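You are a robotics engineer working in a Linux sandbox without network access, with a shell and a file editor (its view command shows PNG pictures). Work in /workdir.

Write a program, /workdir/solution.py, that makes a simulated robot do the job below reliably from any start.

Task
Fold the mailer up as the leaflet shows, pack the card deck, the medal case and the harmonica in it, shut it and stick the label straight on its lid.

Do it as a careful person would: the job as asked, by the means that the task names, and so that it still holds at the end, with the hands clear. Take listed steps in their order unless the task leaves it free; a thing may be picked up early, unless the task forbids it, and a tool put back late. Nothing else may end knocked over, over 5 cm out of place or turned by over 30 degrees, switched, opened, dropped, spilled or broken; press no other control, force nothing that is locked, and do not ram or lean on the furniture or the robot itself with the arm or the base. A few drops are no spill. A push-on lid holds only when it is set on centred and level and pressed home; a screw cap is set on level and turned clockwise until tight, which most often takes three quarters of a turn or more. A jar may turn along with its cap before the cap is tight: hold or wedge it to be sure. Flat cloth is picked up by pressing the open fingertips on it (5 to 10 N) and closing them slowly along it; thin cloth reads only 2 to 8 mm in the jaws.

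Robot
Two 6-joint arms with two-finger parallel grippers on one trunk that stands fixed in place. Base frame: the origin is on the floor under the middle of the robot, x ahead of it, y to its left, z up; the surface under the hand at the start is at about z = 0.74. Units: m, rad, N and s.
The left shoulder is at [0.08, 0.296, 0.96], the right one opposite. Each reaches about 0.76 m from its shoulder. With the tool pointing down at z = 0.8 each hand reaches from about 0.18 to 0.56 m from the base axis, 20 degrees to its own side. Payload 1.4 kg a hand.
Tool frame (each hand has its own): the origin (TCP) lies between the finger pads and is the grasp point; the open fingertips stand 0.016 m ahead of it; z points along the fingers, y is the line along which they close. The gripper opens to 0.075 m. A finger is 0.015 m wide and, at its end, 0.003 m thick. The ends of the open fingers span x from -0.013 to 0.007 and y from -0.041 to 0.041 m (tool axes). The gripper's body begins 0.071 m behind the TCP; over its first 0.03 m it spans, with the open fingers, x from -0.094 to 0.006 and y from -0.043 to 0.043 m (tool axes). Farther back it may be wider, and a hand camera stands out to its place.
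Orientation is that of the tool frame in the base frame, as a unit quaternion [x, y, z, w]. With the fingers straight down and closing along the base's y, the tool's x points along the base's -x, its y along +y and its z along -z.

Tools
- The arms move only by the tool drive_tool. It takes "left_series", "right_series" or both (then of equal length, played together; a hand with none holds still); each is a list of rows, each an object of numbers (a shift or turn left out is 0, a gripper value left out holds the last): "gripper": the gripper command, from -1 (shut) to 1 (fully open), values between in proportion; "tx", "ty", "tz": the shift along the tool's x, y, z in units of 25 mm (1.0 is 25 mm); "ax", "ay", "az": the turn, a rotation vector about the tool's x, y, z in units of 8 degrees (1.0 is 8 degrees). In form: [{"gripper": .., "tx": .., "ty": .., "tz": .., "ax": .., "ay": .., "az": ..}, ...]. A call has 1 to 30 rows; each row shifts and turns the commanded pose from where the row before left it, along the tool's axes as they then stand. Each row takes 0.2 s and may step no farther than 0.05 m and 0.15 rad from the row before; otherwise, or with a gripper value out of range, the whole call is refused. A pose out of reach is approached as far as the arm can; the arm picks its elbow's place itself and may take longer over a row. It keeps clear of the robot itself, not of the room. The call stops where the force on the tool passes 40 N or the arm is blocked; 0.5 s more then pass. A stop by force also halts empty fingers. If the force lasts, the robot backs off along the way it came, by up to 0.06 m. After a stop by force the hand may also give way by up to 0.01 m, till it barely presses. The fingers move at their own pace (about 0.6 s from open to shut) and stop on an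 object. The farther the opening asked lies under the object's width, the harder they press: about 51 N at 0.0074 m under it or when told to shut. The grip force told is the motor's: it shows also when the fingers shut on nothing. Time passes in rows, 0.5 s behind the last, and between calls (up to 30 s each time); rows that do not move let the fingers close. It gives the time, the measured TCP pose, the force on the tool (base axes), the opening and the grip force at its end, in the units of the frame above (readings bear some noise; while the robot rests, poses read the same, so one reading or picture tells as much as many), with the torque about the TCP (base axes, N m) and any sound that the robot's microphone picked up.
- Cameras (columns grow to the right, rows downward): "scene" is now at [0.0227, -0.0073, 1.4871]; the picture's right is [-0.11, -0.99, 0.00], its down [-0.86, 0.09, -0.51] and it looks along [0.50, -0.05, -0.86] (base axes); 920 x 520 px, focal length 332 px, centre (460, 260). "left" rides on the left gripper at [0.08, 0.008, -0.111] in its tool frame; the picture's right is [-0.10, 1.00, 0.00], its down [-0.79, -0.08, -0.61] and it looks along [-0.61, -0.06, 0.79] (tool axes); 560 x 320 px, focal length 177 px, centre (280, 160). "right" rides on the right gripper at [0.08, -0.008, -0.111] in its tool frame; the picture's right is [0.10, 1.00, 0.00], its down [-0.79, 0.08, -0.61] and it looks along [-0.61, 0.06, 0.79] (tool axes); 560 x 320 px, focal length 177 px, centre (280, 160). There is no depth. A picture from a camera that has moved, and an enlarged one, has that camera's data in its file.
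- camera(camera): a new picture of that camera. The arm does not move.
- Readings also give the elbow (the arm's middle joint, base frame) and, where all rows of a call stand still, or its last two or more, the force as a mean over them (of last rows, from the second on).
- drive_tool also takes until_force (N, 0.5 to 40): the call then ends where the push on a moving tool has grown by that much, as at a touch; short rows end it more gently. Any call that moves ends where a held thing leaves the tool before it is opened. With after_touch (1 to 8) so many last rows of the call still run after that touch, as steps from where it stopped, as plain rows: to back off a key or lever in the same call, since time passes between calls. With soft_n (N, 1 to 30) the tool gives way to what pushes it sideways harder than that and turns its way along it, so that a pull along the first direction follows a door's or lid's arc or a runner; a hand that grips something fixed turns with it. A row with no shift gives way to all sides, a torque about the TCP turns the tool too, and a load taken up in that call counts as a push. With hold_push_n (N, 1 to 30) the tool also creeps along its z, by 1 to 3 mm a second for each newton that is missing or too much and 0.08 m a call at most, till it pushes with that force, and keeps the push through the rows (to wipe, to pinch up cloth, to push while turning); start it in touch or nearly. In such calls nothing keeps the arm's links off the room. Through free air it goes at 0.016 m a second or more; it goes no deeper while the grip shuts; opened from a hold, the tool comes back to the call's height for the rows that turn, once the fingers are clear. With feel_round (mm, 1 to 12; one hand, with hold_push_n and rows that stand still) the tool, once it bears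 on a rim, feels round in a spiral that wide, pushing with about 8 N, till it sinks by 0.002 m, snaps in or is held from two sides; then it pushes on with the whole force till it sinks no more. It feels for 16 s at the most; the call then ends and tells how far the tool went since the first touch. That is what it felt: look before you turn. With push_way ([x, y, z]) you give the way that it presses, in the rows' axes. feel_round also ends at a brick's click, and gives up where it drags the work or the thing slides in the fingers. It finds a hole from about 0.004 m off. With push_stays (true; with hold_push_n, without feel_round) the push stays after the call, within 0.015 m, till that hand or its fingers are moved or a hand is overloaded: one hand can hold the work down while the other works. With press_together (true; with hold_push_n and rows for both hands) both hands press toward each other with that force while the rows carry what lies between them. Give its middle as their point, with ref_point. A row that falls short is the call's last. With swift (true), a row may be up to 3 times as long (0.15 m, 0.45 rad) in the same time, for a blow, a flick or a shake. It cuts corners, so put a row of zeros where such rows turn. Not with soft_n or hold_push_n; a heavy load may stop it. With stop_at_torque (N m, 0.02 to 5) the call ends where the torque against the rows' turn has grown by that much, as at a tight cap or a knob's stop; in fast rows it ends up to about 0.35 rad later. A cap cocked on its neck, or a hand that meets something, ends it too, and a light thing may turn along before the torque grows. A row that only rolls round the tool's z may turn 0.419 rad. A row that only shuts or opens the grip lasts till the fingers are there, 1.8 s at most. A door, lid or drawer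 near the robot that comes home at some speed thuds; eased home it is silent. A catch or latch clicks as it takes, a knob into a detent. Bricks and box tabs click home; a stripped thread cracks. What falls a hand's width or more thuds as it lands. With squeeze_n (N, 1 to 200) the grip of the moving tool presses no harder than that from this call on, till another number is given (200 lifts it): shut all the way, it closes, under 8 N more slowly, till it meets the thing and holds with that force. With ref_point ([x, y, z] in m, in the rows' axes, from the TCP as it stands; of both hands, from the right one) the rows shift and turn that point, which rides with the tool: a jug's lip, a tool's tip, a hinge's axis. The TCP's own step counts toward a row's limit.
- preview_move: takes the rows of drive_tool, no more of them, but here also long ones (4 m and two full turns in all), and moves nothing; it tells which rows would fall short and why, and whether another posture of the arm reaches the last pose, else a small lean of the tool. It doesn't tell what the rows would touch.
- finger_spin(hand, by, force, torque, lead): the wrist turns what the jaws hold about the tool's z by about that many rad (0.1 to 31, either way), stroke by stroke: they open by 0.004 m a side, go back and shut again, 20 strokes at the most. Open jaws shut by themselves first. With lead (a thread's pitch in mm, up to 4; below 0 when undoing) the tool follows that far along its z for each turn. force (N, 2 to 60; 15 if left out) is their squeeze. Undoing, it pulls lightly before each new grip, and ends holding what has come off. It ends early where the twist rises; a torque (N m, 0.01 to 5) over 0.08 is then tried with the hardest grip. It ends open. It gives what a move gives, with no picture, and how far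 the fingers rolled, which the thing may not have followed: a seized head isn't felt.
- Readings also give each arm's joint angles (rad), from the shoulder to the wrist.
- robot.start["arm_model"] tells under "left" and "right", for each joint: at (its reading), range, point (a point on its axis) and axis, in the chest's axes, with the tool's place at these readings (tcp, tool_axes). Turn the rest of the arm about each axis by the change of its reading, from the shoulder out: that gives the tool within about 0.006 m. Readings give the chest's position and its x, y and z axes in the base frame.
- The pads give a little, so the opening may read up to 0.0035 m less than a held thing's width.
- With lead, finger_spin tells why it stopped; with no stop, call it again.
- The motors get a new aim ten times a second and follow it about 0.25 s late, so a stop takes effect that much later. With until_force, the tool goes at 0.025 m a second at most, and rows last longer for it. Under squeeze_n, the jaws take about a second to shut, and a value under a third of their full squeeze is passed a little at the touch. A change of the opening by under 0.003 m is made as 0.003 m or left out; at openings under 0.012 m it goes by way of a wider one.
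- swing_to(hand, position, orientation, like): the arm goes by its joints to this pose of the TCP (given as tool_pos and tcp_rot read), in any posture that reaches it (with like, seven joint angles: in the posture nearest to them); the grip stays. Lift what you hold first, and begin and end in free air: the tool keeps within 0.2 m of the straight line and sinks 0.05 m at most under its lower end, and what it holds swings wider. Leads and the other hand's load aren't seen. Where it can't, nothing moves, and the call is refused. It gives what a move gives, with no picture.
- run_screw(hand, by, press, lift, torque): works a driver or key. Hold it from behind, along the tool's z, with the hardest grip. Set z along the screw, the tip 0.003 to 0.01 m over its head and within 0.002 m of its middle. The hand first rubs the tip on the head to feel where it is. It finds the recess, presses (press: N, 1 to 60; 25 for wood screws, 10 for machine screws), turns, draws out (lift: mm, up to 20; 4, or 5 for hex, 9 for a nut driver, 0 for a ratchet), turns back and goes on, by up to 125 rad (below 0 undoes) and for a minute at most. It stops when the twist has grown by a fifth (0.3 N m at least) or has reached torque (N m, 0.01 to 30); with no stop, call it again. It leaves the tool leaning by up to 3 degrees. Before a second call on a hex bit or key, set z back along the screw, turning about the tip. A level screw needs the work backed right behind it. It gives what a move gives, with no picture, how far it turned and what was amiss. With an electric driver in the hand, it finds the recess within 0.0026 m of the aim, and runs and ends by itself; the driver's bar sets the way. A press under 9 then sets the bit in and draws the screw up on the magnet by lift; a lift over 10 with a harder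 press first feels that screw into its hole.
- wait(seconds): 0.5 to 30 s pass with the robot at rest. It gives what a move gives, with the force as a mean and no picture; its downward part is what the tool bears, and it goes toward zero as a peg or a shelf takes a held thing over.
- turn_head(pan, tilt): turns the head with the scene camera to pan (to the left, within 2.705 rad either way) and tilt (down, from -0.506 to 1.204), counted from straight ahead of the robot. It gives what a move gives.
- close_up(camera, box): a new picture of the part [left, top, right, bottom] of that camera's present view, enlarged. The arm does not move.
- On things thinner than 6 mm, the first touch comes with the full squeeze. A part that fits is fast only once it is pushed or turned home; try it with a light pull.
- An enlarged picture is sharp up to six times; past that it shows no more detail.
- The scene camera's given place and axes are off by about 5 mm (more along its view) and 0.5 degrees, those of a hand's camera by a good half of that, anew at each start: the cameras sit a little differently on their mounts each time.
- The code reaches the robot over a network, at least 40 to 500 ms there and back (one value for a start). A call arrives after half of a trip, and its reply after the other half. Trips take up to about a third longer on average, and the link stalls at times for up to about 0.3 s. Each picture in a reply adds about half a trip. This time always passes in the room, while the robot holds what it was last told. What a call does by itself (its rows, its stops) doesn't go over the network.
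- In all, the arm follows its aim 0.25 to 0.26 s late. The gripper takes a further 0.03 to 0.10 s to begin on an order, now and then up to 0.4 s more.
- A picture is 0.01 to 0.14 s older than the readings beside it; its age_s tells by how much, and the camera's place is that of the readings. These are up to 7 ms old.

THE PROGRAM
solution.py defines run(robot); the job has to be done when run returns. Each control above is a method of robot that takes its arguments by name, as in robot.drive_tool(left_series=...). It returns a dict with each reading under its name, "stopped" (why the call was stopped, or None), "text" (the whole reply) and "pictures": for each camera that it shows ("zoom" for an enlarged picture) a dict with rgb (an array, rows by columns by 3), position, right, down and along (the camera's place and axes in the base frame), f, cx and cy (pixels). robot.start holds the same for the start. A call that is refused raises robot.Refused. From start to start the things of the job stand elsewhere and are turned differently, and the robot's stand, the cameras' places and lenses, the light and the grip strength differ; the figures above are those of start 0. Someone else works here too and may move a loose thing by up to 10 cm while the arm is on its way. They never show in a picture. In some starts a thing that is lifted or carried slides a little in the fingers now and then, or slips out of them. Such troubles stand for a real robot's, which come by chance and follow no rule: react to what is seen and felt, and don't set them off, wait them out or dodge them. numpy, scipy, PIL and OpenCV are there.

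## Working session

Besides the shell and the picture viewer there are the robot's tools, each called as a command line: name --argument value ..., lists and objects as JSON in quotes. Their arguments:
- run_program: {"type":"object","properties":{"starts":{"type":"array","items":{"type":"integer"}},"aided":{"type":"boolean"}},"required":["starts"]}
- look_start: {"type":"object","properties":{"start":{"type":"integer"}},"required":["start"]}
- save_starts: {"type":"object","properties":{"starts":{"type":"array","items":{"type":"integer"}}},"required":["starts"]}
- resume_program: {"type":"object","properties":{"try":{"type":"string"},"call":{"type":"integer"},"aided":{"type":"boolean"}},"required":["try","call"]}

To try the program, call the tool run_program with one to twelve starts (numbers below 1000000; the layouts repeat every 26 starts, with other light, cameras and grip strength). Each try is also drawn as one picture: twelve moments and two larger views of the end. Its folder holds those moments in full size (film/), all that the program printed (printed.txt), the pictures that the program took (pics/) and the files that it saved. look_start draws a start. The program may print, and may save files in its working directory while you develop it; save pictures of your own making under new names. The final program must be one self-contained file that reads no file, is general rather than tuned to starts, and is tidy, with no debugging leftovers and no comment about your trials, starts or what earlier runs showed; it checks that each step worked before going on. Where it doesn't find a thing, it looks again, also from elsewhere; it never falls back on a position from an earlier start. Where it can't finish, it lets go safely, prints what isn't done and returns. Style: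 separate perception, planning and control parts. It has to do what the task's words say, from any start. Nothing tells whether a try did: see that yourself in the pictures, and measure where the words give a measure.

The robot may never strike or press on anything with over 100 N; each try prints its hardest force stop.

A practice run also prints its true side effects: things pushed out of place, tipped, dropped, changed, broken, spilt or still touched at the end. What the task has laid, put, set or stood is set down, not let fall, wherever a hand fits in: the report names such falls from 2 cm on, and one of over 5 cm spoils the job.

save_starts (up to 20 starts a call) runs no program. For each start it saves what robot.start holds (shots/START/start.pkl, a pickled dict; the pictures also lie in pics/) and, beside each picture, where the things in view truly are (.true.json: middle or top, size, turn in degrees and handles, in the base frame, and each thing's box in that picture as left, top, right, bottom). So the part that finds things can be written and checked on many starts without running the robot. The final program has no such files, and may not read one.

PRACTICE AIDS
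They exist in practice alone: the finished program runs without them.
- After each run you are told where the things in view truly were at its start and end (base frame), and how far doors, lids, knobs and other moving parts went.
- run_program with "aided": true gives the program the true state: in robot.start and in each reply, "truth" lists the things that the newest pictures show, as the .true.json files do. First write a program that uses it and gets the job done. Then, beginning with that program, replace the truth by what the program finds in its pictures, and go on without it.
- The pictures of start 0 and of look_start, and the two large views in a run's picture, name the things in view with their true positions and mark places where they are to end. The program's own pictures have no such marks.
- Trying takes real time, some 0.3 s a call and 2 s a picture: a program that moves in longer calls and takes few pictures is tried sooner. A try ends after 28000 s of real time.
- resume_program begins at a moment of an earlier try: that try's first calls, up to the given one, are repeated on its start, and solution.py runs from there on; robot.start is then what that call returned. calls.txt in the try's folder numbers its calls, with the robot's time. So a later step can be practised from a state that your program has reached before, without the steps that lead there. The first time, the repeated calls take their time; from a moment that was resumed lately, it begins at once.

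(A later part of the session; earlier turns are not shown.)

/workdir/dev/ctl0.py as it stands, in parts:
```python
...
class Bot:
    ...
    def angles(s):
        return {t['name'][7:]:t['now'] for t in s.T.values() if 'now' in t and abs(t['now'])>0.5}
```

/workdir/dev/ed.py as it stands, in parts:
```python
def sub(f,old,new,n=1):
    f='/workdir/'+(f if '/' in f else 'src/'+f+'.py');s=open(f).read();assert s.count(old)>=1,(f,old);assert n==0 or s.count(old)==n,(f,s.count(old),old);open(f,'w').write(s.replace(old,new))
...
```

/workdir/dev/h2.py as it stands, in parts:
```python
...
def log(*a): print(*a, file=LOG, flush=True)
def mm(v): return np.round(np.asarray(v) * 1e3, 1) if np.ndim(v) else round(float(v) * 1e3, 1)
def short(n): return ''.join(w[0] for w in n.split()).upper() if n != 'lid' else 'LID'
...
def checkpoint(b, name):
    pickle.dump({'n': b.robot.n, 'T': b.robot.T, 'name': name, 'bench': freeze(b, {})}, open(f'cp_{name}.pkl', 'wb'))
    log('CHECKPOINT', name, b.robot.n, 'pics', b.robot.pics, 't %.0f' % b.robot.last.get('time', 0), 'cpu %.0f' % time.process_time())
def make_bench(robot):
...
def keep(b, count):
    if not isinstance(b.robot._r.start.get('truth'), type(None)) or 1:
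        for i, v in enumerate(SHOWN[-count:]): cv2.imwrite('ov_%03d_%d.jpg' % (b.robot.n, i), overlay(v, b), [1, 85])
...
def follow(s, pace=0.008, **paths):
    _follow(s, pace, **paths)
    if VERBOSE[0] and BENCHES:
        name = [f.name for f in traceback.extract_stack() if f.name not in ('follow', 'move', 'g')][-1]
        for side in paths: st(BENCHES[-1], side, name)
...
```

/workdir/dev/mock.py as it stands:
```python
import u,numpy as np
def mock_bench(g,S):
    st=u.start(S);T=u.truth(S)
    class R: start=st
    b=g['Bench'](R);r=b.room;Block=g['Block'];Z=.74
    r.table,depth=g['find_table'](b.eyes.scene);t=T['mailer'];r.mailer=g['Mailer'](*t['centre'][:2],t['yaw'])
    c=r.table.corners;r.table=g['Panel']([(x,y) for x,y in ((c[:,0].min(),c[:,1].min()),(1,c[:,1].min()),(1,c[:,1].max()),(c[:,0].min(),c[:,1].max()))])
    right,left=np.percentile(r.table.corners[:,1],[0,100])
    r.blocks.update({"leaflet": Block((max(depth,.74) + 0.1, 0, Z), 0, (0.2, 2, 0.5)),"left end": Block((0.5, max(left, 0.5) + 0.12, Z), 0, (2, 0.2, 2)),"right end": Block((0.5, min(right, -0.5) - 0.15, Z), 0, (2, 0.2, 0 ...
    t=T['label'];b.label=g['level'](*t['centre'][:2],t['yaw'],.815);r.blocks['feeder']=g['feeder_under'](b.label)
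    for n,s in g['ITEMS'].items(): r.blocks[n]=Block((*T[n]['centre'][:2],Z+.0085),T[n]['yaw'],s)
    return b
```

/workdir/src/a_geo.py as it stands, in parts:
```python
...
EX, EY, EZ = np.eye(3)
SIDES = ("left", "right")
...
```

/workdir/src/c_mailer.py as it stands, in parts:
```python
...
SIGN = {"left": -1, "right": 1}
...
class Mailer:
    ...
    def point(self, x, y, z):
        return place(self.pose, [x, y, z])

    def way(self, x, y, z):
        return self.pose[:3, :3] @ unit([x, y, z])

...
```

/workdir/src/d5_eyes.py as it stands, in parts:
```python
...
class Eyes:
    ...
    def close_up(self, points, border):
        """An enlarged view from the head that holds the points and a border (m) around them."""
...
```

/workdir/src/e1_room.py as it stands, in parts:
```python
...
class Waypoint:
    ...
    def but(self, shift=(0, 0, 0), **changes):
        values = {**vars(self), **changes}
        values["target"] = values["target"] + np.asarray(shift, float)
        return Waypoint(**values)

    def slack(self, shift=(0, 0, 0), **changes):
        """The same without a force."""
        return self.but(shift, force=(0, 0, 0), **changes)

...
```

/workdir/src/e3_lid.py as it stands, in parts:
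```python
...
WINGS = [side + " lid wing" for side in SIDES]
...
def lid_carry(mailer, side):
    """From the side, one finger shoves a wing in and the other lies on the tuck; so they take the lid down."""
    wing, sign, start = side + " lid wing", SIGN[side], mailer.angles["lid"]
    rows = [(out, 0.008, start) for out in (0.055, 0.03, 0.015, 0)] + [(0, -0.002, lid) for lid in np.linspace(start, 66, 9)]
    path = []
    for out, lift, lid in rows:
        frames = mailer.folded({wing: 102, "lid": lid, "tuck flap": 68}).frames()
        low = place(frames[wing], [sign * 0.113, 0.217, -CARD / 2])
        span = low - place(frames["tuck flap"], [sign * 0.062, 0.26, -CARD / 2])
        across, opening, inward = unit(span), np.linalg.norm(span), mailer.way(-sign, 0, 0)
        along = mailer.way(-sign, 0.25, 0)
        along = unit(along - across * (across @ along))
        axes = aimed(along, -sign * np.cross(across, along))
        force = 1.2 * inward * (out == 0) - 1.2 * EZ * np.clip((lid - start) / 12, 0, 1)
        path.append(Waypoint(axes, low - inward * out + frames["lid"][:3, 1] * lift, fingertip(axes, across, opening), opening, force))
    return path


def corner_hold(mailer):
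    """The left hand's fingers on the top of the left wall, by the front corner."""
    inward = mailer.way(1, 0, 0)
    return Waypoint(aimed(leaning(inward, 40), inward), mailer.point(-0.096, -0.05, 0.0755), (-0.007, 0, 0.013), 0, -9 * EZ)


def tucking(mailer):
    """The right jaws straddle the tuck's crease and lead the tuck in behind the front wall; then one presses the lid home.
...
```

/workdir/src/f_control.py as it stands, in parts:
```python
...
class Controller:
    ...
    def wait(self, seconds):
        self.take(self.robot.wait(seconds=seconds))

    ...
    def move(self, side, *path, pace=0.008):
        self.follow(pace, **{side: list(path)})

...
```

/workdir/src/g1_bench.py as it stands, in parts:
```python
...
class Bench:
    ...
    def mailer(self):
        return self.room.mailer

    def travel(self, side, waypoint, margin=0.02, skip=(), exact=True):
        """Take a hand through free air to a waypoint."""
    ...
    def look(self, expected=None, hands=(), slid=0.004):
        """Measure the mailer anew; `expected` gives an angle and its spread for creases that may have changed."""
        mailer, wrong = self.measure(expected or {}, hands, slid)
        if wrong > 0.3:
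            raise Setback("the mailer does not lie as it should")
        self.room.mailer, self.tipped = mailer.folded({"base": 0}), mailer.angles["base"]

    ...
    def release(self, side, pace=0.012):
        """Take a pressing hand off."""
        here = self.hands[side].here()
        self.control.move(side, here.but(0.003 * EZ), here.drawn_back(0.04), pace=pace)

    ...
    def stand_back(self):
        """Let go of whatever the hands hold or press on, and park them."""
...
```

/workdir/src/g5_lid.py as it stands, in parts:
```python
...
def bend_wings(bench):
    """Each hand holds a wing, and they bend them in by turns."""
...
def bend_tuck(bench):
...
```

```bash
cd /workdir; dev/lg 77_start1 "== 9" "xxxx" 170 | head -45; echo; dev/lg 77_start2 "== 9" "xxxx" 170 | head -70
```

```text
== 9 shut the lid
   373 pinch l at(-133 59 144) miss(1 1 2) F(1 1 -1) w2
   373 pinch r at(132 61 144) miss(-0 1 2) F(-1 0 -1) w2
   374 bend_wings l at(-133 59 143) miss(1 1 3) F(1 0 -4) w2
   374 bend_wings r at(132 61 144) miss(-0 1 2) F(-1 0 -4) w2
   376 bend_wings l at(-118 27 143) miss(2 2 3) F(-0 -1 -2) w2
   378 bend_wings r at(117 28 145) miss(-0 1 1) F(0 -1 -2) w2
   379 let_go l at(-144 -3 172) miss(-1 -0 1) F(-2 -2 2) w24
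   379 let_go r at(144 -1 174) miss(0 -0 -0) F(2 -2 2) w24
  LOOK 382 0.414 -0.014 -94.4 e-6,+12,-0.4 w0.11 LID=2 LLW=48(48) LWT=87(91) LIW=85(89) RLW=48(48) RWT=89(84) RIW=90(95)
   385 pinch l at(-56 -60 58) miss(1 2 2) F(0 0 -0) w2
   386 bend_tuck l at(-57 -61 56) miss(2 2 4) F(1 0 -10) w2
   389 pinch r at(55 60 235) miss(-0 1 -0) F(-0 0 -1) w2
   390 bend_tuck r at(56 75 175) miss(-1 1 2) F(0 -0 -2) w2
   392 bend_tuck r at(57 38 213) miss(-2 -1 1) F(2 -3 0) w2
   393 let_go r at(86 4 238) miss(-1 0 -2) F(-1 1 -1) w24
   394 let_go l at(-90 -59 94) miss(-1 -1 -0) F(-1 -0 1) w30
  LOOK 396 0.412 -0.014 -93.9 e-7,+12,+0.1 w0.11 LID=-9 TF=67(66) LBE=82(90) LWT=87(91) LIW=86(89)
   404 lower_lid l at(-81 12 155) miss(-2 -37 -69) F(5 2 -12) w45
   404 lower_lid r at(79 12 154) miss(4 -37 -69) F(-4 2 -11) w44
   406 lower_lid l at(-128 -8 148) miss(0 -1 -1) F(-1 -0 0) w44
   406 lower_lid r at(128 -9 148) miss(-0 -0 -1) F(1 -1 0) w44
  LOOK 409 0.397 -0.026 -89.8 e+38,+9,+6.2 w0.40 LID=39(26) TF=63(67) LBE=82(90) LLW=92(21) LWT=87(95) RBE=82(90) RLW=60(21) RWT=90(95) RIW=92(85)
  SETBACK 409 the mailer does not lie as it should < shut_lid lower_lid look
  LOOK 415 0.353 -0.023 -96.4 e-6,+12,-0.4 w0.05 LID=26 TF=69(67) LLW=22(21) LWT=87(95) RBE=82(90) RLW=76(21) RWT=90(95) RIW=92(85)
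  LOOK 416 0.353 -0.023 -96.5 e-6,+12,-0.5 w0.07 LID=25 TF=69(67) LLW=20(21) LWT=87(95) RBE=82(90) RLW=84(21) RWT=90(95) RIW=92(85)
  LOOK 417 0.353 -0.023 -96.5 e-6,+12,-0.5 w0.13 LID=25 TF=69(67) LLW=20(21) LWT=87(95) RBE=82(90) RLW=85(21) RWT=90(95) RIW=92(85)
   TEXT 420 right hand out of reach, approached as far as the arm can: row 22 (row 22: the arm would meet the robot's body; short by 0.012 m and 0.052 rad)
   REFUSED 420 swing_to it found no way there; nothing moved
  SETBACK 420 the right hand does not get there < pinch tr travel glide send
   NOWAY slack 0.11 [-1.02  0.12  2.82 -0.83  0.41 -0.41] [-1.24  0.18  2.95 -1.05  0.32 -0.46] 0.024
      {'body': (73.4, -15.6), 'mailer': (-5.1, 20.0)}
      {'body': (27.4, -29.8), 'mailer': (17.9, 72.1)}
   421 let_go l at(-201 -37 170) miss(-1 0 -1) F(-2 -2 1) w40
   TEXT 422 right hand out of reach, approached as far as the arm can: row 5 (row 5: the arm would meet the robot's body; short by 0.011 m and 0.0 rad)
   REFUSED 422 swing_to it found no way there; nothing moved
  SETBACK 422 the right hand does not get there < stand_back let_go send
  LOOK 429 0.326 0.026 -110.9 e-9,-13,-0.9 w0.25 LID=57(25) TF=75(67) LBE=81(90) LLW=18(25) LWT=87(94) RLW=96(29)
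  LOOK 430 0.331 0.043 -111.0 e-4,+4,-1.0 w0.16 LID=61(25) TF=79(67) LBE=81(90) LLW=12(25) LWT=87(94) RLW=96(29)
  LOOK 431 0.328 0.050 -110.5 e-7,+11,-0.5 w0.06 LID=22(25) TF=71(67) LBE=81(90) LLW=24(25) LWT=87(94) RLW=31(29)
  LOOK 432 0.328 0.050 -110.6 e-7,+11,-0.6 w0.06 LID=22(25) TF=72(67) LBE=81(90) LLW=24(25) LWT=88(94) RLW=30(29)
  LOOK 433 0.327 0.050 -110.5 e-8,+11,-0.5 w0.07 LID=22(25) TF=71(67) LBE=81(90) LLW=24(25) LWT=90(94) LIW=89(86) RLW=30(29)
  SETBACK 435 the right hand has no clear way < shut_lid bend_wings pinch tr travel
   NOWAY slack 0.02 [ 0.61 -0.21  1.81  1.38  1.54  0.02] [-1.15 -0.47  3.03 -0.54  0.96  0.1 ] 0.0388
      {}

== 9 shut the lid
   342 pinch l at(-132 59 145) miss(0 1 1) F(0 0 -1) w2
   342 pinch r at(132 60 147) miss(-0 1 -1) F(-0 -0 -1) w2
   343 bend_wings l at(-132 59 143) miss(-0 1 3) F(0 -0 -3) w2
   343 bend_wings r at(132 60 146) miss(-0 1 -0) F(-0 -0 -4) w2
   345 bend_wings l at(-118 27 144) miss(1 1 2) F(0 0 -3) w2
   347 bend_wings r at(119 29 145) miss(-2 -1 1) F(0 -0 -3) w2
   348 let_go l at(-145 -4 173) miss(1 0 0) F(-1 -1 1) w24
   348 let_go r at(146 -1 177) miss(0 0 -2) F(0 -0 0) w24
  LOOK 351 0.414 -0.032 -93.4 e+7,-5,-0.4 w0.21 LID=3 LBE=82(90) LLW=50(48) LWT=84(91) LIW=83(88) RLW=48(49) RWT=94(82)
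   354 pinch l at(-54 -57 60) miss(-1 -2 1) F(0 0 -0) w2
   355 bend_tuck l at(-55 -58 58) miss(0 -0 3) F(1 0 -10) w2
   358 pinch r at(56 58 235) miss(-1 2 -0) F(-1 0 -1) w2
   359 bend_tuck r at(56 77 176) miss(-1 -0 1) F(0 -1 -2) w2
   361 bend_tuck r at(58 39 212) miss(-3 -0 2) F(1 -3 -0) w2
   362 let_go r at(86 7 238) miss(0 -1 -2) F(1 -1 1) w24
   363 let_go l at(-88 -57 94) miss(-0 -0 1) F(-1 -0 2) w30
  LOOK 365 0.415 -0.033 -93.9 e+8,-6,+0.1 w0.23 LID=-7 TF=63(64) LBE=82(90) LWT=85(91) LIW=84(88)
   372 lower_lid l at(-83 -29 85) miss(-0 3 -1) F(3 1 -2) w45
   372 lower_lid r at(83 -29 80) miss(0 4 5) F(-1 0 -1) w44
   374 lower_lid l at(-128 -11 145) miss(0 0 -0) F(-1 -1 0) w45
   374 lower_lid r at(128 -10 146) miss(-0 -1 -1) F(1 -1 1) w44
  LOOK 377 0.421 -0.033 -92.6 e+8,-6,-0.6 w0.03 LID=35 TF=68(67) LLW=88(88) LWT=85(91) LIW=84(88) RFE=84(90) RLW=85(88) RWT=94(82)
   380 tuck_in l at(-97 -52 73) miss(1 2 3) F(1 0 -9) w0
   384 tuck_in r at(-0 -3 108) miss(0 -12 -4) F(0 -2 -2) w70
   385 tuck_in l at(-137 -50 95) miss(1 -0 0) F(0 0 0) w0
   386 tuck_in r at(0 -14 75) miss(-0 -7 -0) F(-0 -1 -7) w70
   388 release r at(22 -14 110) miss(0 -0 -2) F(0 -0 1) w70
   389 let_go r at(48 -12 154) miss(0 -2 -1) F(-0 0 -0) w75
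  LOOK 392 0.422 -0.032 -92.2 e+8,-5,-0.2 w0.02 LID=64 TF=60(59) LWT=85(91) RFE=84(90) RBE=82(90) RWT=94(82) RIW=94(97)
   395 tuck_in l at(-97 -52 73) miss(1 2 3) F(1 0 -9) w0
   399 tuck_in r at(3 -13 100) miss(-3 -6 3) F(0 -1 -1) w71
   400 tuck_in l at(-136 -50 95) miss(-0 -0 0) F(-1 -0 1) w0
   401 tuck_in r at(5 -20 75) miss(-5 -4 -2) F(-2 0 -10) w70
   403 release r at(26 -20 109) miss(0 -1 -1) F(-0 0 -0) w70
   404 let_go r at(52 -19 152) miss(0 -0 -1) F(0 -0 1) w75
  LOOK 407 0.442 -0.023 -83.3 e+6,-5,-0.3 w0.03 LID=71 TF=57(55) LWT=85(92) RFE=84(90) RWT=93(82) RIW=93(98)
   TEXT 410 left hand out of reach, approached as far as the arm can: row 6 (row 6: joint 6 at its end (1 is at the shoulder); short by 0.009 m and 0.0 rad)
   REFUSED 410 swing_to it found no way there; nothing moved
  SETBACK 410 the left hand does not get there < tuck_in send
   411 let_go l at(-130 -50 125) miss(1 1 1) F(-1 -1 1) w15
  LOOK 416 0.443 -0.023 -83.3 e+7,-5,-0.3 w0.01 LID=70 TF=56 LLW=78 RLW=90(89) RWT=93(82)
  LOOK 417 0.444 -0.023 -83.3 e+8,-5,-0.3 w0.01 LID=71 TF=54 LLW=78 RFE=84(90) RLW=90(89) RWT=93(82)
  LOOK 418 0.444 -0.023 -83.2 e+8,-5,-0.2 w0.02 LID=69 TF=55 LLW=78 RFE=84(90) RLW=91(89) RWT=93(82)
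   TEXT 421 left hand out of reach, approached as far as the arm can: row 6 (row 6: joint 6 at its end (1 is at the shoulder); short by 0.01 m and 0.0 rad)
   REFUSED 421 swing_to it found no way there; nothing moved
  SETBACK 421 the left hand does not get there < tuck_in send
   422 let_go l at(-128 -50 127) miss(-1 -1 0) F(-1 0 1) w15
  LOOK 428 0.444 -0.023 -83.1 e+8,-5,-0.1 w0.02 LID=72 TF=51 LLW=78 LWT=85(92) RLW=91(89) RWT=93(82)
  LOOK 429 0.445 -0.023 -83.3 e+9,-5,-0.3 w0.01 LID=72 TF=51 LLW=78 LWT=85(92) RFE=84(90) RLW=90(89) RWT=93(82)
  LOOK 430 0.445 -0.023 -83.1 e+9,-5,-0.1 w0.03 LID=72 TF=50 LLW=78 LWT=85(92) RFE=84(90) RLW=90(89) RWT=93(82)
   TEXT 433 left hand out of reach, approached as far as the arm can: row 6 (row 6: joint 6 at its end (1 is at the shoulder); short by 0.009 m and 0.0 rad)
   REFUSED 433 swing_to it found no way there; nothing moved
  SETBACK 433 the left hand does not get there < tuck_in send
   434 let_go l at(-128 -51 126) miss(-1 1 -0) F(-3 -1 2) w15
  LOOK 440 0.444 -0.023 -83.2 e+8,-5,-0.2 w0.01 LID=69 TF=54 LLW=78 RLW=92(89) RWT=93(82)
  LOOK 441 0.445 -0.023 -83.1 e+9,-5,-0.1 w0.01 LID=68 TF=56 LLW=78 RFE=84(90) RLW=92(89) RWT=93(82)
  LOOK 442 0.445 -0.023 -83.2 e+9,-5,-0.2 w0.03 LID=68 TF=56 LLW=81 RFE=84(90) RLW=93(89) RWT=93(82)
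   TEXT 445 left hand out of reach, approached as far as the arm can: row 6 (row 6: joint 6 at its end (1 is at the shoulder); short by 0.009 m and 0.0 rad)
   REFUSED 445 swing_to it found no way there; nothing moved
  SETBACK 445 the left hand does not get there < tuck_in send
   446 let_go l at(-128 -49 124) miss(-1 0 3) F(-3 -1 2) w15
  LOOK 452 0.445 -0.023 -83.1 e+9,-5,-0.1 w0.01 LID=68 TF=56 LLW=78 RLW=93(89) RWT=93(82)
  LOOK 453 0.445 -0.023 -83.3 e+9,-5,-0.3 w0.02 LID=68 TF=56 LLW=83 RLW=94(89) RWT=93(82)
  LOOK 454 0.446 -0.023 -83.3 e+10,-5,-0.3 w0.04 LID=68 TF=55 LLW=84 RFE=84(90) RLW=94(89) RWT=93(82)
   TEXT 457 left hand out of reach, approached as far as the arm can: row 6 (row 6: joint 6 at its end (1 is at the shoulder); short by 0.007 m and 0.0 rad)
   REFUSED 457 swing_to it found no way there; nothing moved
  SETBACK 457 the left hand does not get there < tuck_in send
GAVE UP 9 the left hand does not get there
   458 let_go l at(-124 -48 125) miss(-4 -1 1) F(-4 -1 3) w15
```

```bash
cd /workdir; cat dev/sheet.py | head -40; ls runs/077_start12/ov_4[23]* runs/077_start1/ov_39* runs/077_start1/ov_40*; python3 - <<'E'
import cv2, numpy as np
fs=['runs/077_start12/ov_423_0.jpg','runs/077_start12/ov_436_0.jpg','runs/077_start12/ov_436_1.jpg','runs/077_start12/ov_436_2.jpg','runs/077_start1/ov_409_0.jpg','runs/077_start1/ov_409_1.jpg']
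ims=[cv2.resize(cv2.imread(f),(700,396)) for f in fs]
cv2.imwrite('dev/t.png',np.vstack([np.hstack(ims[i:i+2]) for i in (0,2,4)]))
E
```

```text
import sys,glob,cv2,numpy as np,os
def last(): return sorted(glob.glob('/workdir/runs/*'))[-1]
if __name__=='__main__':
    a=sys.argv[1:];run=last() if a[0]=='-' else glob.glob('/workdir/runs/%03d_start%s'%(int(a[0].split('_')[0]),(a[0]+'_*').split('_')[1]))[0]
    pat=a[1];cols=int(a[2]) if len(a)>2 else 3
    f=sorted(sum([glob.glob(f'{run}/ov_{p[2:]}*.jpg' if p[:2]=='ov' else f'{run}/pics/*{p}*.png') for p in pat.split(',')],[]));f=[x for x in f if not os.path.basename(x).startswith('000')] or f
    if len(a)>3: f=eval('f['+a[3]+']') if ':' in a[3] else [f[int(i)] for i in a[3].split(',')]
    w=(int(a[4]) if len(a)>4 else 1680)//cols;h=int(w*.568);ims=[]
    for x in f:
        im=cv2.resize(cv2.imread(x),(w,h),interpolation=cv2.INTER_AREA);im=im if 'ov_' in x else (255*(im/255.)**.8).astype(np.uint8);cv2.putText(im,os.path.basename(x)[:-4],(4,16),0,.5,(0,255,255),1);ims.append(im)
    while len(ims)%cols: ims.append(ims[0]*0)
    cv2.imwrite('/workdir/dev/t.png',np.vstack([np.hstack(ims[i:i+cols]) for i in range(0,len(ims),cols)]));print(run,len(f))
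runs/077_start1/ov_396_0.jpg
runs/077_start1/ov_396_1.jpg
runs/077_start1/ov_409_0.jpg
runs/077_start1/ov_409_1.jpg
runs/077_start1/ov_409_2.jpg
runs/077_start12/ov_423_0.jpg
runs/077_start12/ov_423_1.jpg
runs/077_start12/ov_436_0.jpg
runs/077_start12/ov_436_1.jpg
runs/077_start12/ov_436_2.jpg
```

View /workdir/dev/t.png

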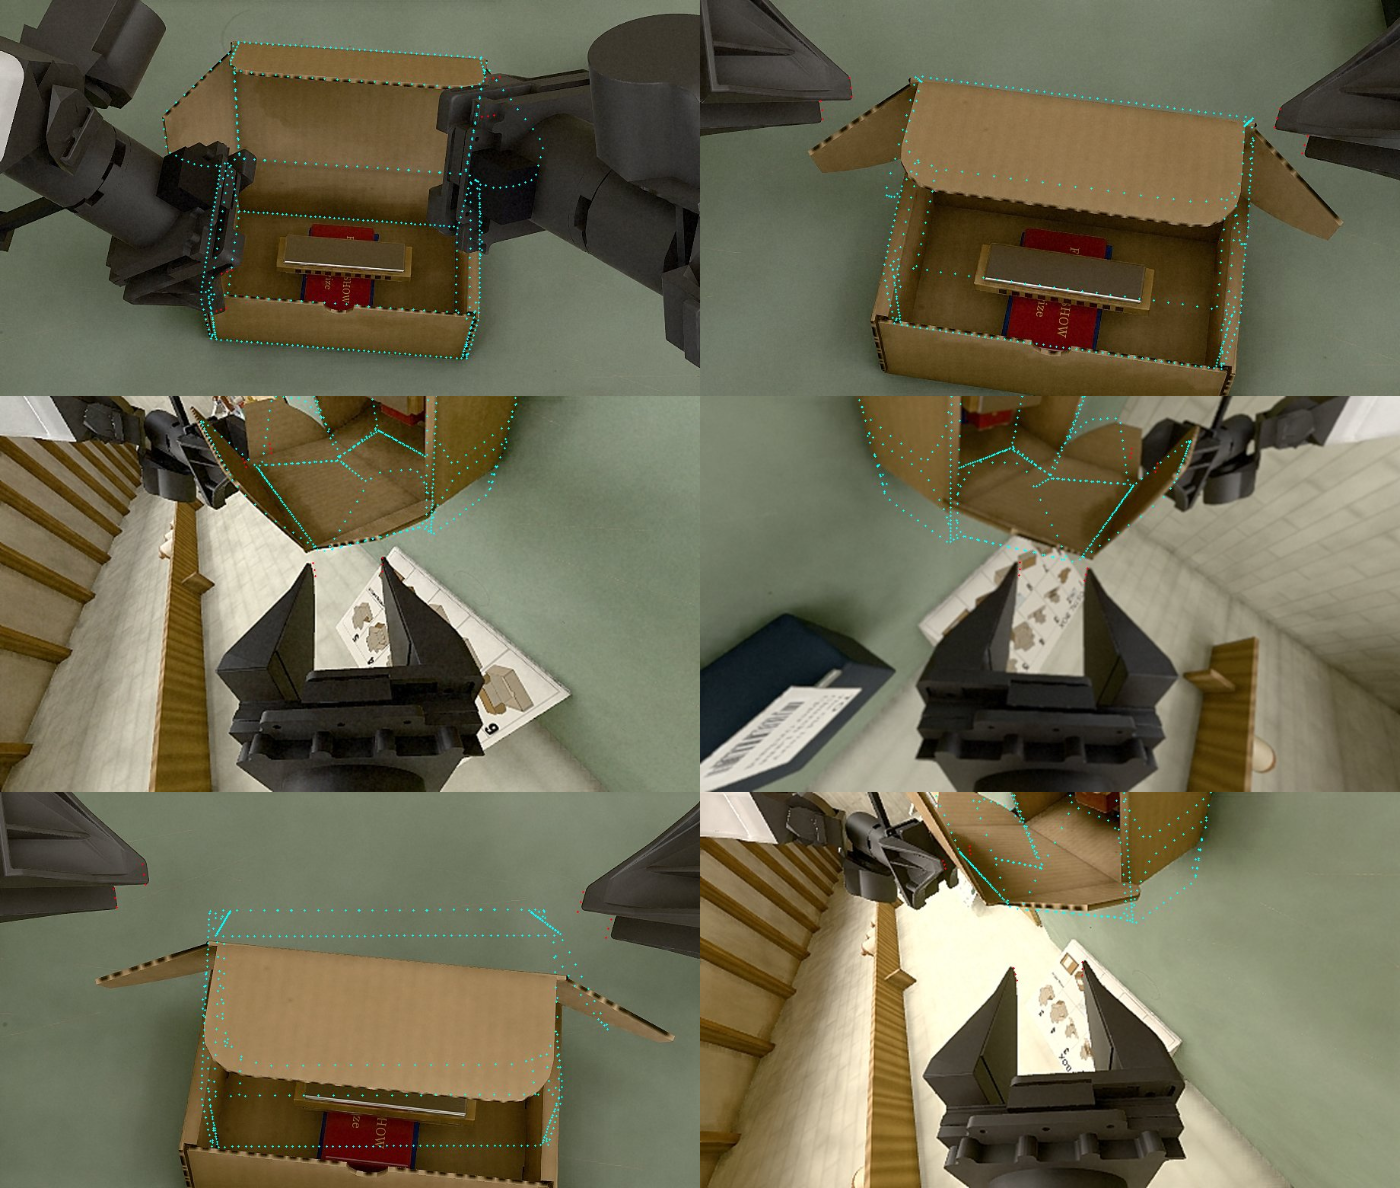

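```bash
cd /workdir; cat src/g3_items.py src/g6_label.py src/e4_label.py; cat dev/chk.py | head -50; cat dev/mk; grep -h "plan_hold" runs/077_start*/log.txt | tr '\n' ';'
```

```text
# ======================================================================
# The job: moving the items and laying the blank ready
# ======================================================================

def holding(pose, opening):
    return Waypoint(pose[:3, :3], place(pose, PAD), PAD, opening)


def draw_item(bench, name):
    """Drag an item that cannot be grasped to where it can, with a fingertip on its top."""
    item = bench.room.blocks[name]
    side = "left" if item.centre[1] > 0 else "right"
    shift = plan_drawing(bench.room, name)
    spot = place(item.pose, [0.015 * np.sign(shift @ item.pose[:3, 0]), 0, item.size[2] / 2])
    touches = [Touch(spot + shift * share, -EZ, -4 * EZ + 2 * unit(shift) * (share > 0), bench.mailer) for share in np.linspace(0, 1, 6)]
    del bench.room.blocks[name]
    path, _ = plan_pokes(bench.room, side, touches, 3)
    bench.room.blocks[name] = item
    if path is None:
        raise Setback(f"the {name} is out of reach")
    bench.press(side, path[0])
    bench.control.move(side, *path, pace=0.01)
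    bench.release(side)
    find_things(bench, [name])


def pick_up(bench, name, places, costs, lift, skip):
    """Take an item, in a way that suits one of some places for it; gives the hand, the grasp and the place."""
    room, control = bench.room, bench.control
    for _ in range(6):
        side, grasp, goal, margin = plan_transfer(room, name, places, costs, lift, skip)
        if margin < 0.001:
            draw_item(bench, name)
            continue
        item, hand = room.blocks[name], bench.hands[side]
        bench.park(OTHER[side])
        bench.travel(side, holding(item.pose @ grasp, WIDE_OPEN).but(0.04 * EZ))
        if not sight_thing(bench, name, bench.eyes.from_hand(side), item.centre, (0.11, 0.11)):
            find_things(bench, [name])
            continue
        seen = room.blocks[name]
        if np.linalg.norm(seen.centre - item.centre) > 0.015 or abs(seen.yaw - item.yaw) > 12:
            continue
        down = holding(seen.pose @ grasp, WIDE_OPEN)
        control.move(side, down.but(0.025 * EZ), down)
        control.grip(side, 12)
        if abs(hand.opening - item.size[1]) < 0.007:
            return side, grasp, goal
        bench.let_go(side, opening=WIDE_OPEN)
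    raise Setback(f"the {name} cannot be picked up")


def move_item(bench, name, places, costs, lift=0.035, skip=()):
    """Carry an item to the best of some places and set it down there."""
    side, grasp, goal = pick_up(bench, name, places, costs, lift, skip)
    hand, control, item = bench.hands[side], bench.control, bench.room.blocks.pop(name)
    bench.carried = name
    x, y = item.size[:2] / 2 - 0.01
    hand.arm.load = capsule_spheres([(5, *place(inverse(grasp), [[-x, v, 0], [x, v, 0]]), 0.012) for v in (-y, y)])
    down = holding(goal @ grasp, 0)
    control.move(side, hand.goal.but(0.03 * EZ))
    bench.travel(side, down.but(lift * EZ), 0.012)
    control.move(side, down.but(0.01 * EZ), pace=0.012)
    control.move(side, down, down.but(force=-2 * EZ), pace=0.005)
    if abs(hand.opening - item.size[1]) > 0.007:
        raise Setback(f"the {name} has slipped")
    hand.arm.load, control.settings, loose = NO_LOAD, {"squeeze_n": 200}, down.but(opening=item.size[1] + 0.012)
    control.move(side, *[loose.but(force=-EZ)] * 3, loose.but(lift * EZ), pace=0.012)
    bench.room.blocks[name], bench.carried = Block(goal[:3, 3], yaw_of(goal), item.size), None
    return side


def clear_ground(bench):
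    """Choose where the mailer is to be folded, and move the items that lie in its way."""
    room = bench.room
    find_things(bench, ["label", *ITEMS])
    bench.stations, covered = plan_stations(room)
    swept = [place(stage.pose, spots_on(PANELS, 0.01)) for stage in plan_slide(room, bench.mailer, bench.stations["walls"])]
    ground = Ground(np.concatenate([covered, *swept]))
    for name in ITEMS:
        if ground.gap(room.blocks[name].pose, room.blocks[name].size) < 0.02:
            move_item(bench, name, *parking_places(room, name, ground), skip=bench.mailer.lying())


def drag_along(bench, tracks, force=8):
    """Press two fingertips on the card and lead them along their tracks."""
    paths = {}
    for side, track in tracks.items():
        pulls = 0.55 * force * unit(np.diff(track, axis=0, prepend=track[:1]))
        paths[side] = [Waypoint(poking(bench.hands[side].arm, spot), spot, TIP, 0, pull - force * EZ)
                       for spot, pull in zip(track, pulls)]
    for side in SIDES:
        bench.park(side)
    for side, path in paths.items():
        bench.travel(side, path[0].slack(0.025 * EZ))
    bench.control.follow(**{side: [path[0].slack(), path[0]] for side, path in paths.items()})
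    bench.control.follow(0.012, **paths)
    bench.control.follow(**{side: [path[-1].but(force=-force * EZ), path[-1].slack(), path[-1].slack(0.04 * EZ)]
                            for side, path in paths.items()})


def lay_blank(bench):
    """Drag the flat blank to where its long walls are folded."""
    goal = bench.stations["walls"]
    for _ in range(9):
        measure_blank(bench, find_blank(look_out(bench, LOOKOUTS[0]))[0])
        if is_near(bench.mailer, goal):
            return
        tracks = plan_drag(bench.room, plan_slide(bench.room, bench.mailer, goal))
        if tracks is None:
            break
        drag_along(bench, tracks)
    raise Setback("the blank cannot be dragged into place")


# ======================================================================
# The job: the label
# ======================================================================

def shift_shut_box(bench, goal):
    """Slide the shut box between a fingertip of each hand."""
    stages, paths = stages_to(bench.mailer, goal), {}
    for side, sign in SIGN.items():
        touches = [Touch(box.point(sign * 0.1, 0, 0.04), box.way(-sign, 0, 0), 5 * box.way(-sign, 0, 0), box) for box in stages]
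        paths[side], _ = plan_pokes(bench.room, side, touches, 3)
        if paths[side] is None:
            raise Setback("the box cannot be shifted")
    for side, path in paths.items():
        bench.travel(side, path[0].slack(-0.004 * path[0].force + 0.01 * EZ))
    bench.control.follow(**{side: [path[0].slack(-0.001 * path[0].force), *path, path[-1].slack(),
                                   path[-1].slack(-0.004 * path[-1].force + 0.02 * EZ)] for side, path in paths.items()})
    bench.room.mailer = stages[-1]
    bench.stand_back()
    bench.look(slid=0.008)


def take_label(bench, grip, bend):
    for _ in range(4):
        label = bench.label
        bench.travel("right", label_taking(label, grip, bend)[0][0].but(0.015 * EZ), 0.012)
        if not sight_thing(bench, "label", bench.eyes.from_hand("right"), label[:3, 3], (0.03, 0.03)):
            find_things(bench, ["label"])
        elif np.abs(bench.label - label)[:2, 3].max() < 0.012:
            closing, peeling = label_taking(bench.label, grip, bend)
            bench.control.move("right", *closing, pace=0.006)
            bench.control.move("right", *peeling)
            return
    raise Setback("the label is not to be seen from the hand")


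def label_on_lid(bench):
    """The label's frame in that of its place on the lid, or None if it is not seen there."""
    goal = bench.mailer.pose @ LABEL_ON_LID
    view = bench.eyes.close_up(goal[:3, 3], 0.1)
    label, score = find_label(view, goal, (0.04, 0.04), np.arange(-30, 31, 3), view.card | view.table)
    return inverse(goal) @ label if score > 0.6 else None


def stick_label(bench):
    """The label clings to the fingers, so the left hand pins it to the lid before they let go."""
    if label_on_lid(bench) is not None:
        return
    grip, taking_bend, laying_bend, box = plan_label(bench.room, bench.label)
    if box is not bench.mailer:
        shift_shut_box(bench, box)
    laying, leaving = label_laying(bench.mailer, grip, laying_bend)
    pin, _ = plan_pokes(bench.room, "left", label_dabs(bench.mailer, [(-0.01, 0.028)], 6), 2,
                        postures_on(bench.hands["right"], laying, 2))
    if pin is None:
        raise Setback("the label cannot be pinned")
    take_label(bench, grip, taking_bend)
    bench.travel("right", laying[0].but(0.02 * EZ))
    bench.control.move("right", *laying, pace=0.005)
    bench.press("left", pin[1])
    bench.control.move("right", *leaving, pace=0.005)
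    bench.release("left")
    bench.stand_back()
    if label_on_lid(bench) is None:
        raise Setback("the label is not on the lid")


def press_label(bench):
    """Press the whole label down, from its far end to its near one."""
    label = label_on_lid(bench)
    if label is None:
        raise Setback("the label is not on the lid")
    grid = [(x * (-1) ** k, y, 0) for k, y in enumerate(np.linspace(0.036, -0.036, 5)) for x in (-0.024, 0, 0.024)]
    path, _ = plan_pokes(bench.room, "right", label_dabs(bench.mailer, place(label, grid)[:, :2]), 2)
    if path is None:
        raise Setback("the label is out of reach")
    bench.travel("right", path[0].but(0.015 * EZ))
    bench.control.move("right", *[w for k, w in enumerate(path) for _ in range(1 + (k % 3 == 1))], pace=0.012)
    bench.release("right")
    bench.stand_back()


# ======================================================================
# Planning: strokes that take and lay the label
# ======================================================================
# The right hand bites the label's overhanging end. A grip is the fingers' skew and the side that the camera is on.

LABEL_BITE, LABEL_OVERHANG, LABEL_DROOP = 0.012, 0.024, 8
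LABEL_ON_LID = frame(origin=(0.02, 0, 0.0735))


def label_axes(label, grip, bend):
    """Tool axes on the end of a label, when that end is bent up by an angle; and the way to the upper finger."""
    (skew, flip), bent = grip, label[:3, :3] @ turned(EX, -bend)
    along = bent @ turned(EZ, skew) @ EY
    return aimed(along, flip * np.cross(bent[:, 2], along)), bent[:, 2]


def label_taking(label, grip, bend):
    """The lower finger gets under the label's end and lifts it to the upper one; then the label is peeled off."""
    (axes, up), slope = label_axes(label, grip, bend), label[:3, :3] @ turned(EX, -bend) @ EY
    under = place(label, [0, -LABEL[1] / 2 - 0.003, 0]) + LABEL_BITE * slope
    lifted = place(label, [0, LABEL_OVERHANG - LABEL[1] / 2, 0]) - (LABEL_OVERHANG - LABEL_BITE) * slope
    closing = [Waypoint(axes, tip, fingertip(axes, -up, opening), opening) for tip, opening in (
        (under - 0.007 * up - 0.025 * axes[:, 2], 0.04), (under - 0.007 * up, 0.04), (under, 0.036), (lifted, 0.016))]
    shut = Waypoint(axes, lifted, opening=0)
    return closing + [shut] * 3, [shut.but(rise * EZ - 0.2 * rise * label[:3, 1]) for rise in (0.02, 0.05, 0.08)]


def label_laying(mailer, grip, bend):
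    """The label's far end meets the lid first, and the rest is let down from there; then the fingers leave."""
    goal, free = mailer.pose @ LABEL_ON_LID, LABEL[1] - LABEL_BITE
    axes, touch = label_axes(goal, grip, bend)[0], free * np.sin(np.radians(bend + LABEL_DROOP))
    laying = [Waypoint(axes, place(goal, [0, LABEL[1] / 2 - np.sqrt((chord * free) ** 2 - z ** 2), z]), opening=0)
              for z, chord in zip(np.linspace(touch, 0.012, 4), (1, 0.975, 0.975, 0.99))]
    loose = laying[-1].but(0.004 * EZ, opening=0.012)
    leaving = [loose] * 3 + [loose.but(-0.028 * goal[:3, 1]), loose.but(0.035 * EZ - 0.035 * goal[:3, 1])]
    return [laying[0].but(0.025 * EZ)] + laying, leaving


def label_dabs(mailer, spots, force=5):
    """Touches that press on spots of the label, with a hop before each and after the last."""
    tops = place(mailer.pose @ LABEL_ON_LID, [(x, y, 0) for x, y in spots])
    return [Touch(top + rise * EZ, -EZ, -push * EZ, mailer) for top in tops for rise, push in ((0.012, 0), (0, force), (0.012, 0))]
# offline check of strokes: chk(g,b,side,path,shapes)
import sys;sys.path.insert(0,'/workdir/dev')
import glob,numpy as np,u
from mock import mock_bench
np.set_printoptions(suppress=True,linewidth=200,precision=2)
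def load():
    g={};exec(compile(''.join(open(f).read() for f in sorted(glob.glob('/workdir/src/*.py'))),'src','exec'),g);return g
def chk(b,side,path,shapes=None,tag=''):
    h=b.hands[side];q,s=h.arm.reach(np.array([w.pose for w in path]));_,push=h.motor_aims(path);s2=h.arm.solve(h.arm.tool(q+push))[1]
    out=[]
    for k,w in enumerate(path):
        G=b.room.gaps(side,q[k],w.opening or 0,mailer=shapes[k*len(shapes)//len(path)] if shapes else None,skip=['arm','card deck','medal case','harmonica'])
        n=min(G,key=lambda n:G[n][1]);out.append((G[n][1],n,k))
    print(tag,side,'slack %.2f@%d cmd %.2f'%(s.min(),s.argmin(),s2.min()),'give %.2f'%abs(push).max(),'body %.0f %s@%d'%(min(out)[0]*1e3,*min(out)[1:]),'n',len(path))
#!/usr/bin/env python3
# usage: dev/mk exp [run:checkpoint[:start]] -> solution.py
import sys,glob,base64,os,pickle
os.chdir('/workdir');a=sys.argv[1:]
src=''.join(open(f).read() for f in sorted(glob.glob('src/*.py'))+['dev/h2.py'])
S=[]
for x in a[1:]:
    r,c=x.split(':');f=glob.glob('runs/%03d_start%s/cp_%s.pkl'%(int(r.split('_')[0]),(r+'_*').split('_')[1],c))[0];b=open(f,'rb').read()
    S.append(base64.b64encode(b).decode());print('resume',os.path.dirname(f),'call',pickle.loads(b)['n'])
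src+='\nSTATES=%r\n'%S
for e in a[0].split('+'): src+='\n'+open(f'exp/{e}.py').read()
open('solution.py','w').write(src);compile(src,'solution.py','exec')
  plan_hold  right F18 o0 m25;  plan_hold  right F16 o0 m25;  plan_hold  right F18 o0 m25;  plan_hold  left F19 o0 m25;  plan_hold  right F19 o60 m16;  plan_hold  right F18 o0 m25;  plan_hold  right F16 o0 m25;  plan_hold  right F18 o0 m25;  plan_hold  left F19 o0 m25;  plan_hold  right F19 o60 m16;  plan_hold  right F18 o0 m25;  plan_hold  right F16 o0 m25;  plan_hold  right F18 o0 m25;  plan_hold  left F19 o0 m25;  plan_hold  right F19 o60 m25;  plan_hold  right F19 o60 m4;  plan_hold  right F19 o60 m5;  plan_hold  right F18 o0 m25;  plan_hold  right F16 o0 m25;  plan_hold  right F18 o0 m25;  plan_hold  left F19 o0 m25;  plan_hold  right F19 o60 m19;  plan_hold  right F18 o0 m25;  plan_hold  right F16 o0 m25;  plan_hold  right F18 o0 m25;  plan_hold  left F19 o0 m25;  plan_hold  right F19 o60 m25;  plan_hold  right F18 o0 m25;  plan_hold  right F16 o0 m25;  plan_hold  right F18 o0 m25;  plan_hold  left F19 o0 m25;  plan_hold  right F19 o60 m25;  plan_hold  right F19 o60 m5;  plan_hold  right F19 o60 m-14;  plan_hold  right F19 o0 m1;
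```

```bash
cd /workdir; cat dev/ed.py; python3 - <<'E'
import sys; sys.path.insert(0,'dev')
from ed import *
sub('src/e3_lid.py','''    """From the side, one finger shoves a wing in and the other lies on the tuck; so they take the lid down."""
    wing, sign, start = side + " lid wing", SIGN[side], mailer.angles["lid"]
    rows = [(out, 0.008, start) for out in (0.055, 0.03, 0.015, 0)] + [(0, -0.002, lid) for lid in np.linspace(start, 66, 9)]
    path = []
    for out, lift, lid in rows:''','''    """From the side, one finger shoves a wing in and the other lies on the tuck; so they take the lid down.

    While the lid stands high they bear down on it, or the box would come along instead."""
    wing, sign, start = side + " lid wing", SIGN[side], mailer.angles["lid"]
    rows = [(out, 0.008, start) for out in (0.055, 0.03, 0.015, 0)] + [(0, -0.002, lid) for lid in np.linspace(start, 66, 9)]
    path = []
    for out, lift, lid in rows:''')
sub('src/e3_lid.py','''        force = 1.2 * inward * (out == 0) - 1.2 * EZ * np.clip((lid - start) / 12, 0, 1)
''','''        force = 1.5 * inward * (out == 0) - EZ * np.interp(lid, [5, 40], [4, 1.2]) * (lift < 0)
''')
E
cat > exp/l1.py <<'E'
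def tr_state(b, tag):
    b.eyes.close_up(b.mailer.point(0, 0, .07), .16); keep(b, 1); T = b.robot.T; t = T['mailer']
    log('  TRUTH', b.robot.n, tag, ' '.join('%s=%.0f' % (short(n), T['mailer ' + n]['now']) for n in ('lid', 'tuck flap', *WINGS, 'front wall') if 'mailer ' + n in b.robot.fresh), mm(t['centre'][:2]), '%.1f' % t['yaw'], t.get('tilt'))
def lower_lid_dbg(bench):
    paths = {side: lid_carry(bench.mailer, side) for side in SIDES}
    for side, path in paths.items():
        bench.travel(side, path[0])
    for a, z in ((0, 4), (4, 5), (5, 7), (7, 9), (9, 13)):
        bench.control.follow(**{s: p[a:z] for s, p in paths.items()}); tr_state(bench, z)
    bench.control.wait(12)
    bench.control.follow(**{side: [path[-2].slack(), *(path[-4].slack(out * bench.mailer.way(SIGN[side], 0, 0.5)) for out in (0, 0.012, 0.05))]
                            for side, path in paths.items()})
    bench.look({**dict.fromkeys(WINGS, (85, 14)), "tuck flap": (66, 8), "lid": (30, 12)}, SIDES, 0.006)
def tuck_in_dbg(bench):
    control, hold, (leading, pressing) = bench.control, corner_hold(bench.mailer), tucking(bench.mailer)
    away = hold.slack(0.02 * EZ - 0.04 * bench.mailer.way(1, 0, 0))
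    bench.travel("left", away)
    control.move("left", hold.slack(0.008 * EZ), hold.slack(), hold)
    bench.travel("right", leading[0].but(0.015 * EZ))
    path = leading + pressing[:2]
    for a in range(0, len(path), 3):
        control.move("right", *path[a:a + 3], pace=0.006); tr_state(bench, min(a + 3, len(path)))
    control.move("left", hold.slack(), away)
    control.move("right", *pressing[2:], pace=0.006)
    control.wait(3)
    bench.release("right")
    bench.stand_back()
    bench.look({"lid": (80, 15), "tuck flap": (80, 20)}, slid=0.008)
def run(robot):
    VERBOSE[0] = 1; b = make_bench(robot); BENCHES.append(b)
    bend_wings(b); bend_tuck(b); checkpoint(b, '9_lower'); lower_lid_dbg(b); checkpoint(b, '9_tuck'); tuck_in_dbg(b)
E
dev/mk dbg+l1 77_12:9
```

```text
def sub(f,old,new,n=1):
    f='/workdir/'+(f if '/' in f else 'src/'+f+'.py');s=open(f).read();assert s.count(old)>=1,(f,old);assert n==0 or s.count(old)==n,(f,s.count(old),old);open(f,'w').write(s.replace(old,new))
def between(f,a,b,new):
    f='/workdir/'+(f if '/' in f else 'src/'+f+'.py');s=open(f).read();i=s.index(a);j=s.index(b,i+1) if b else len(s);open(f,'w').write(s[:i]+new+s[j:])
resume runs/077_start12 call 395
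```

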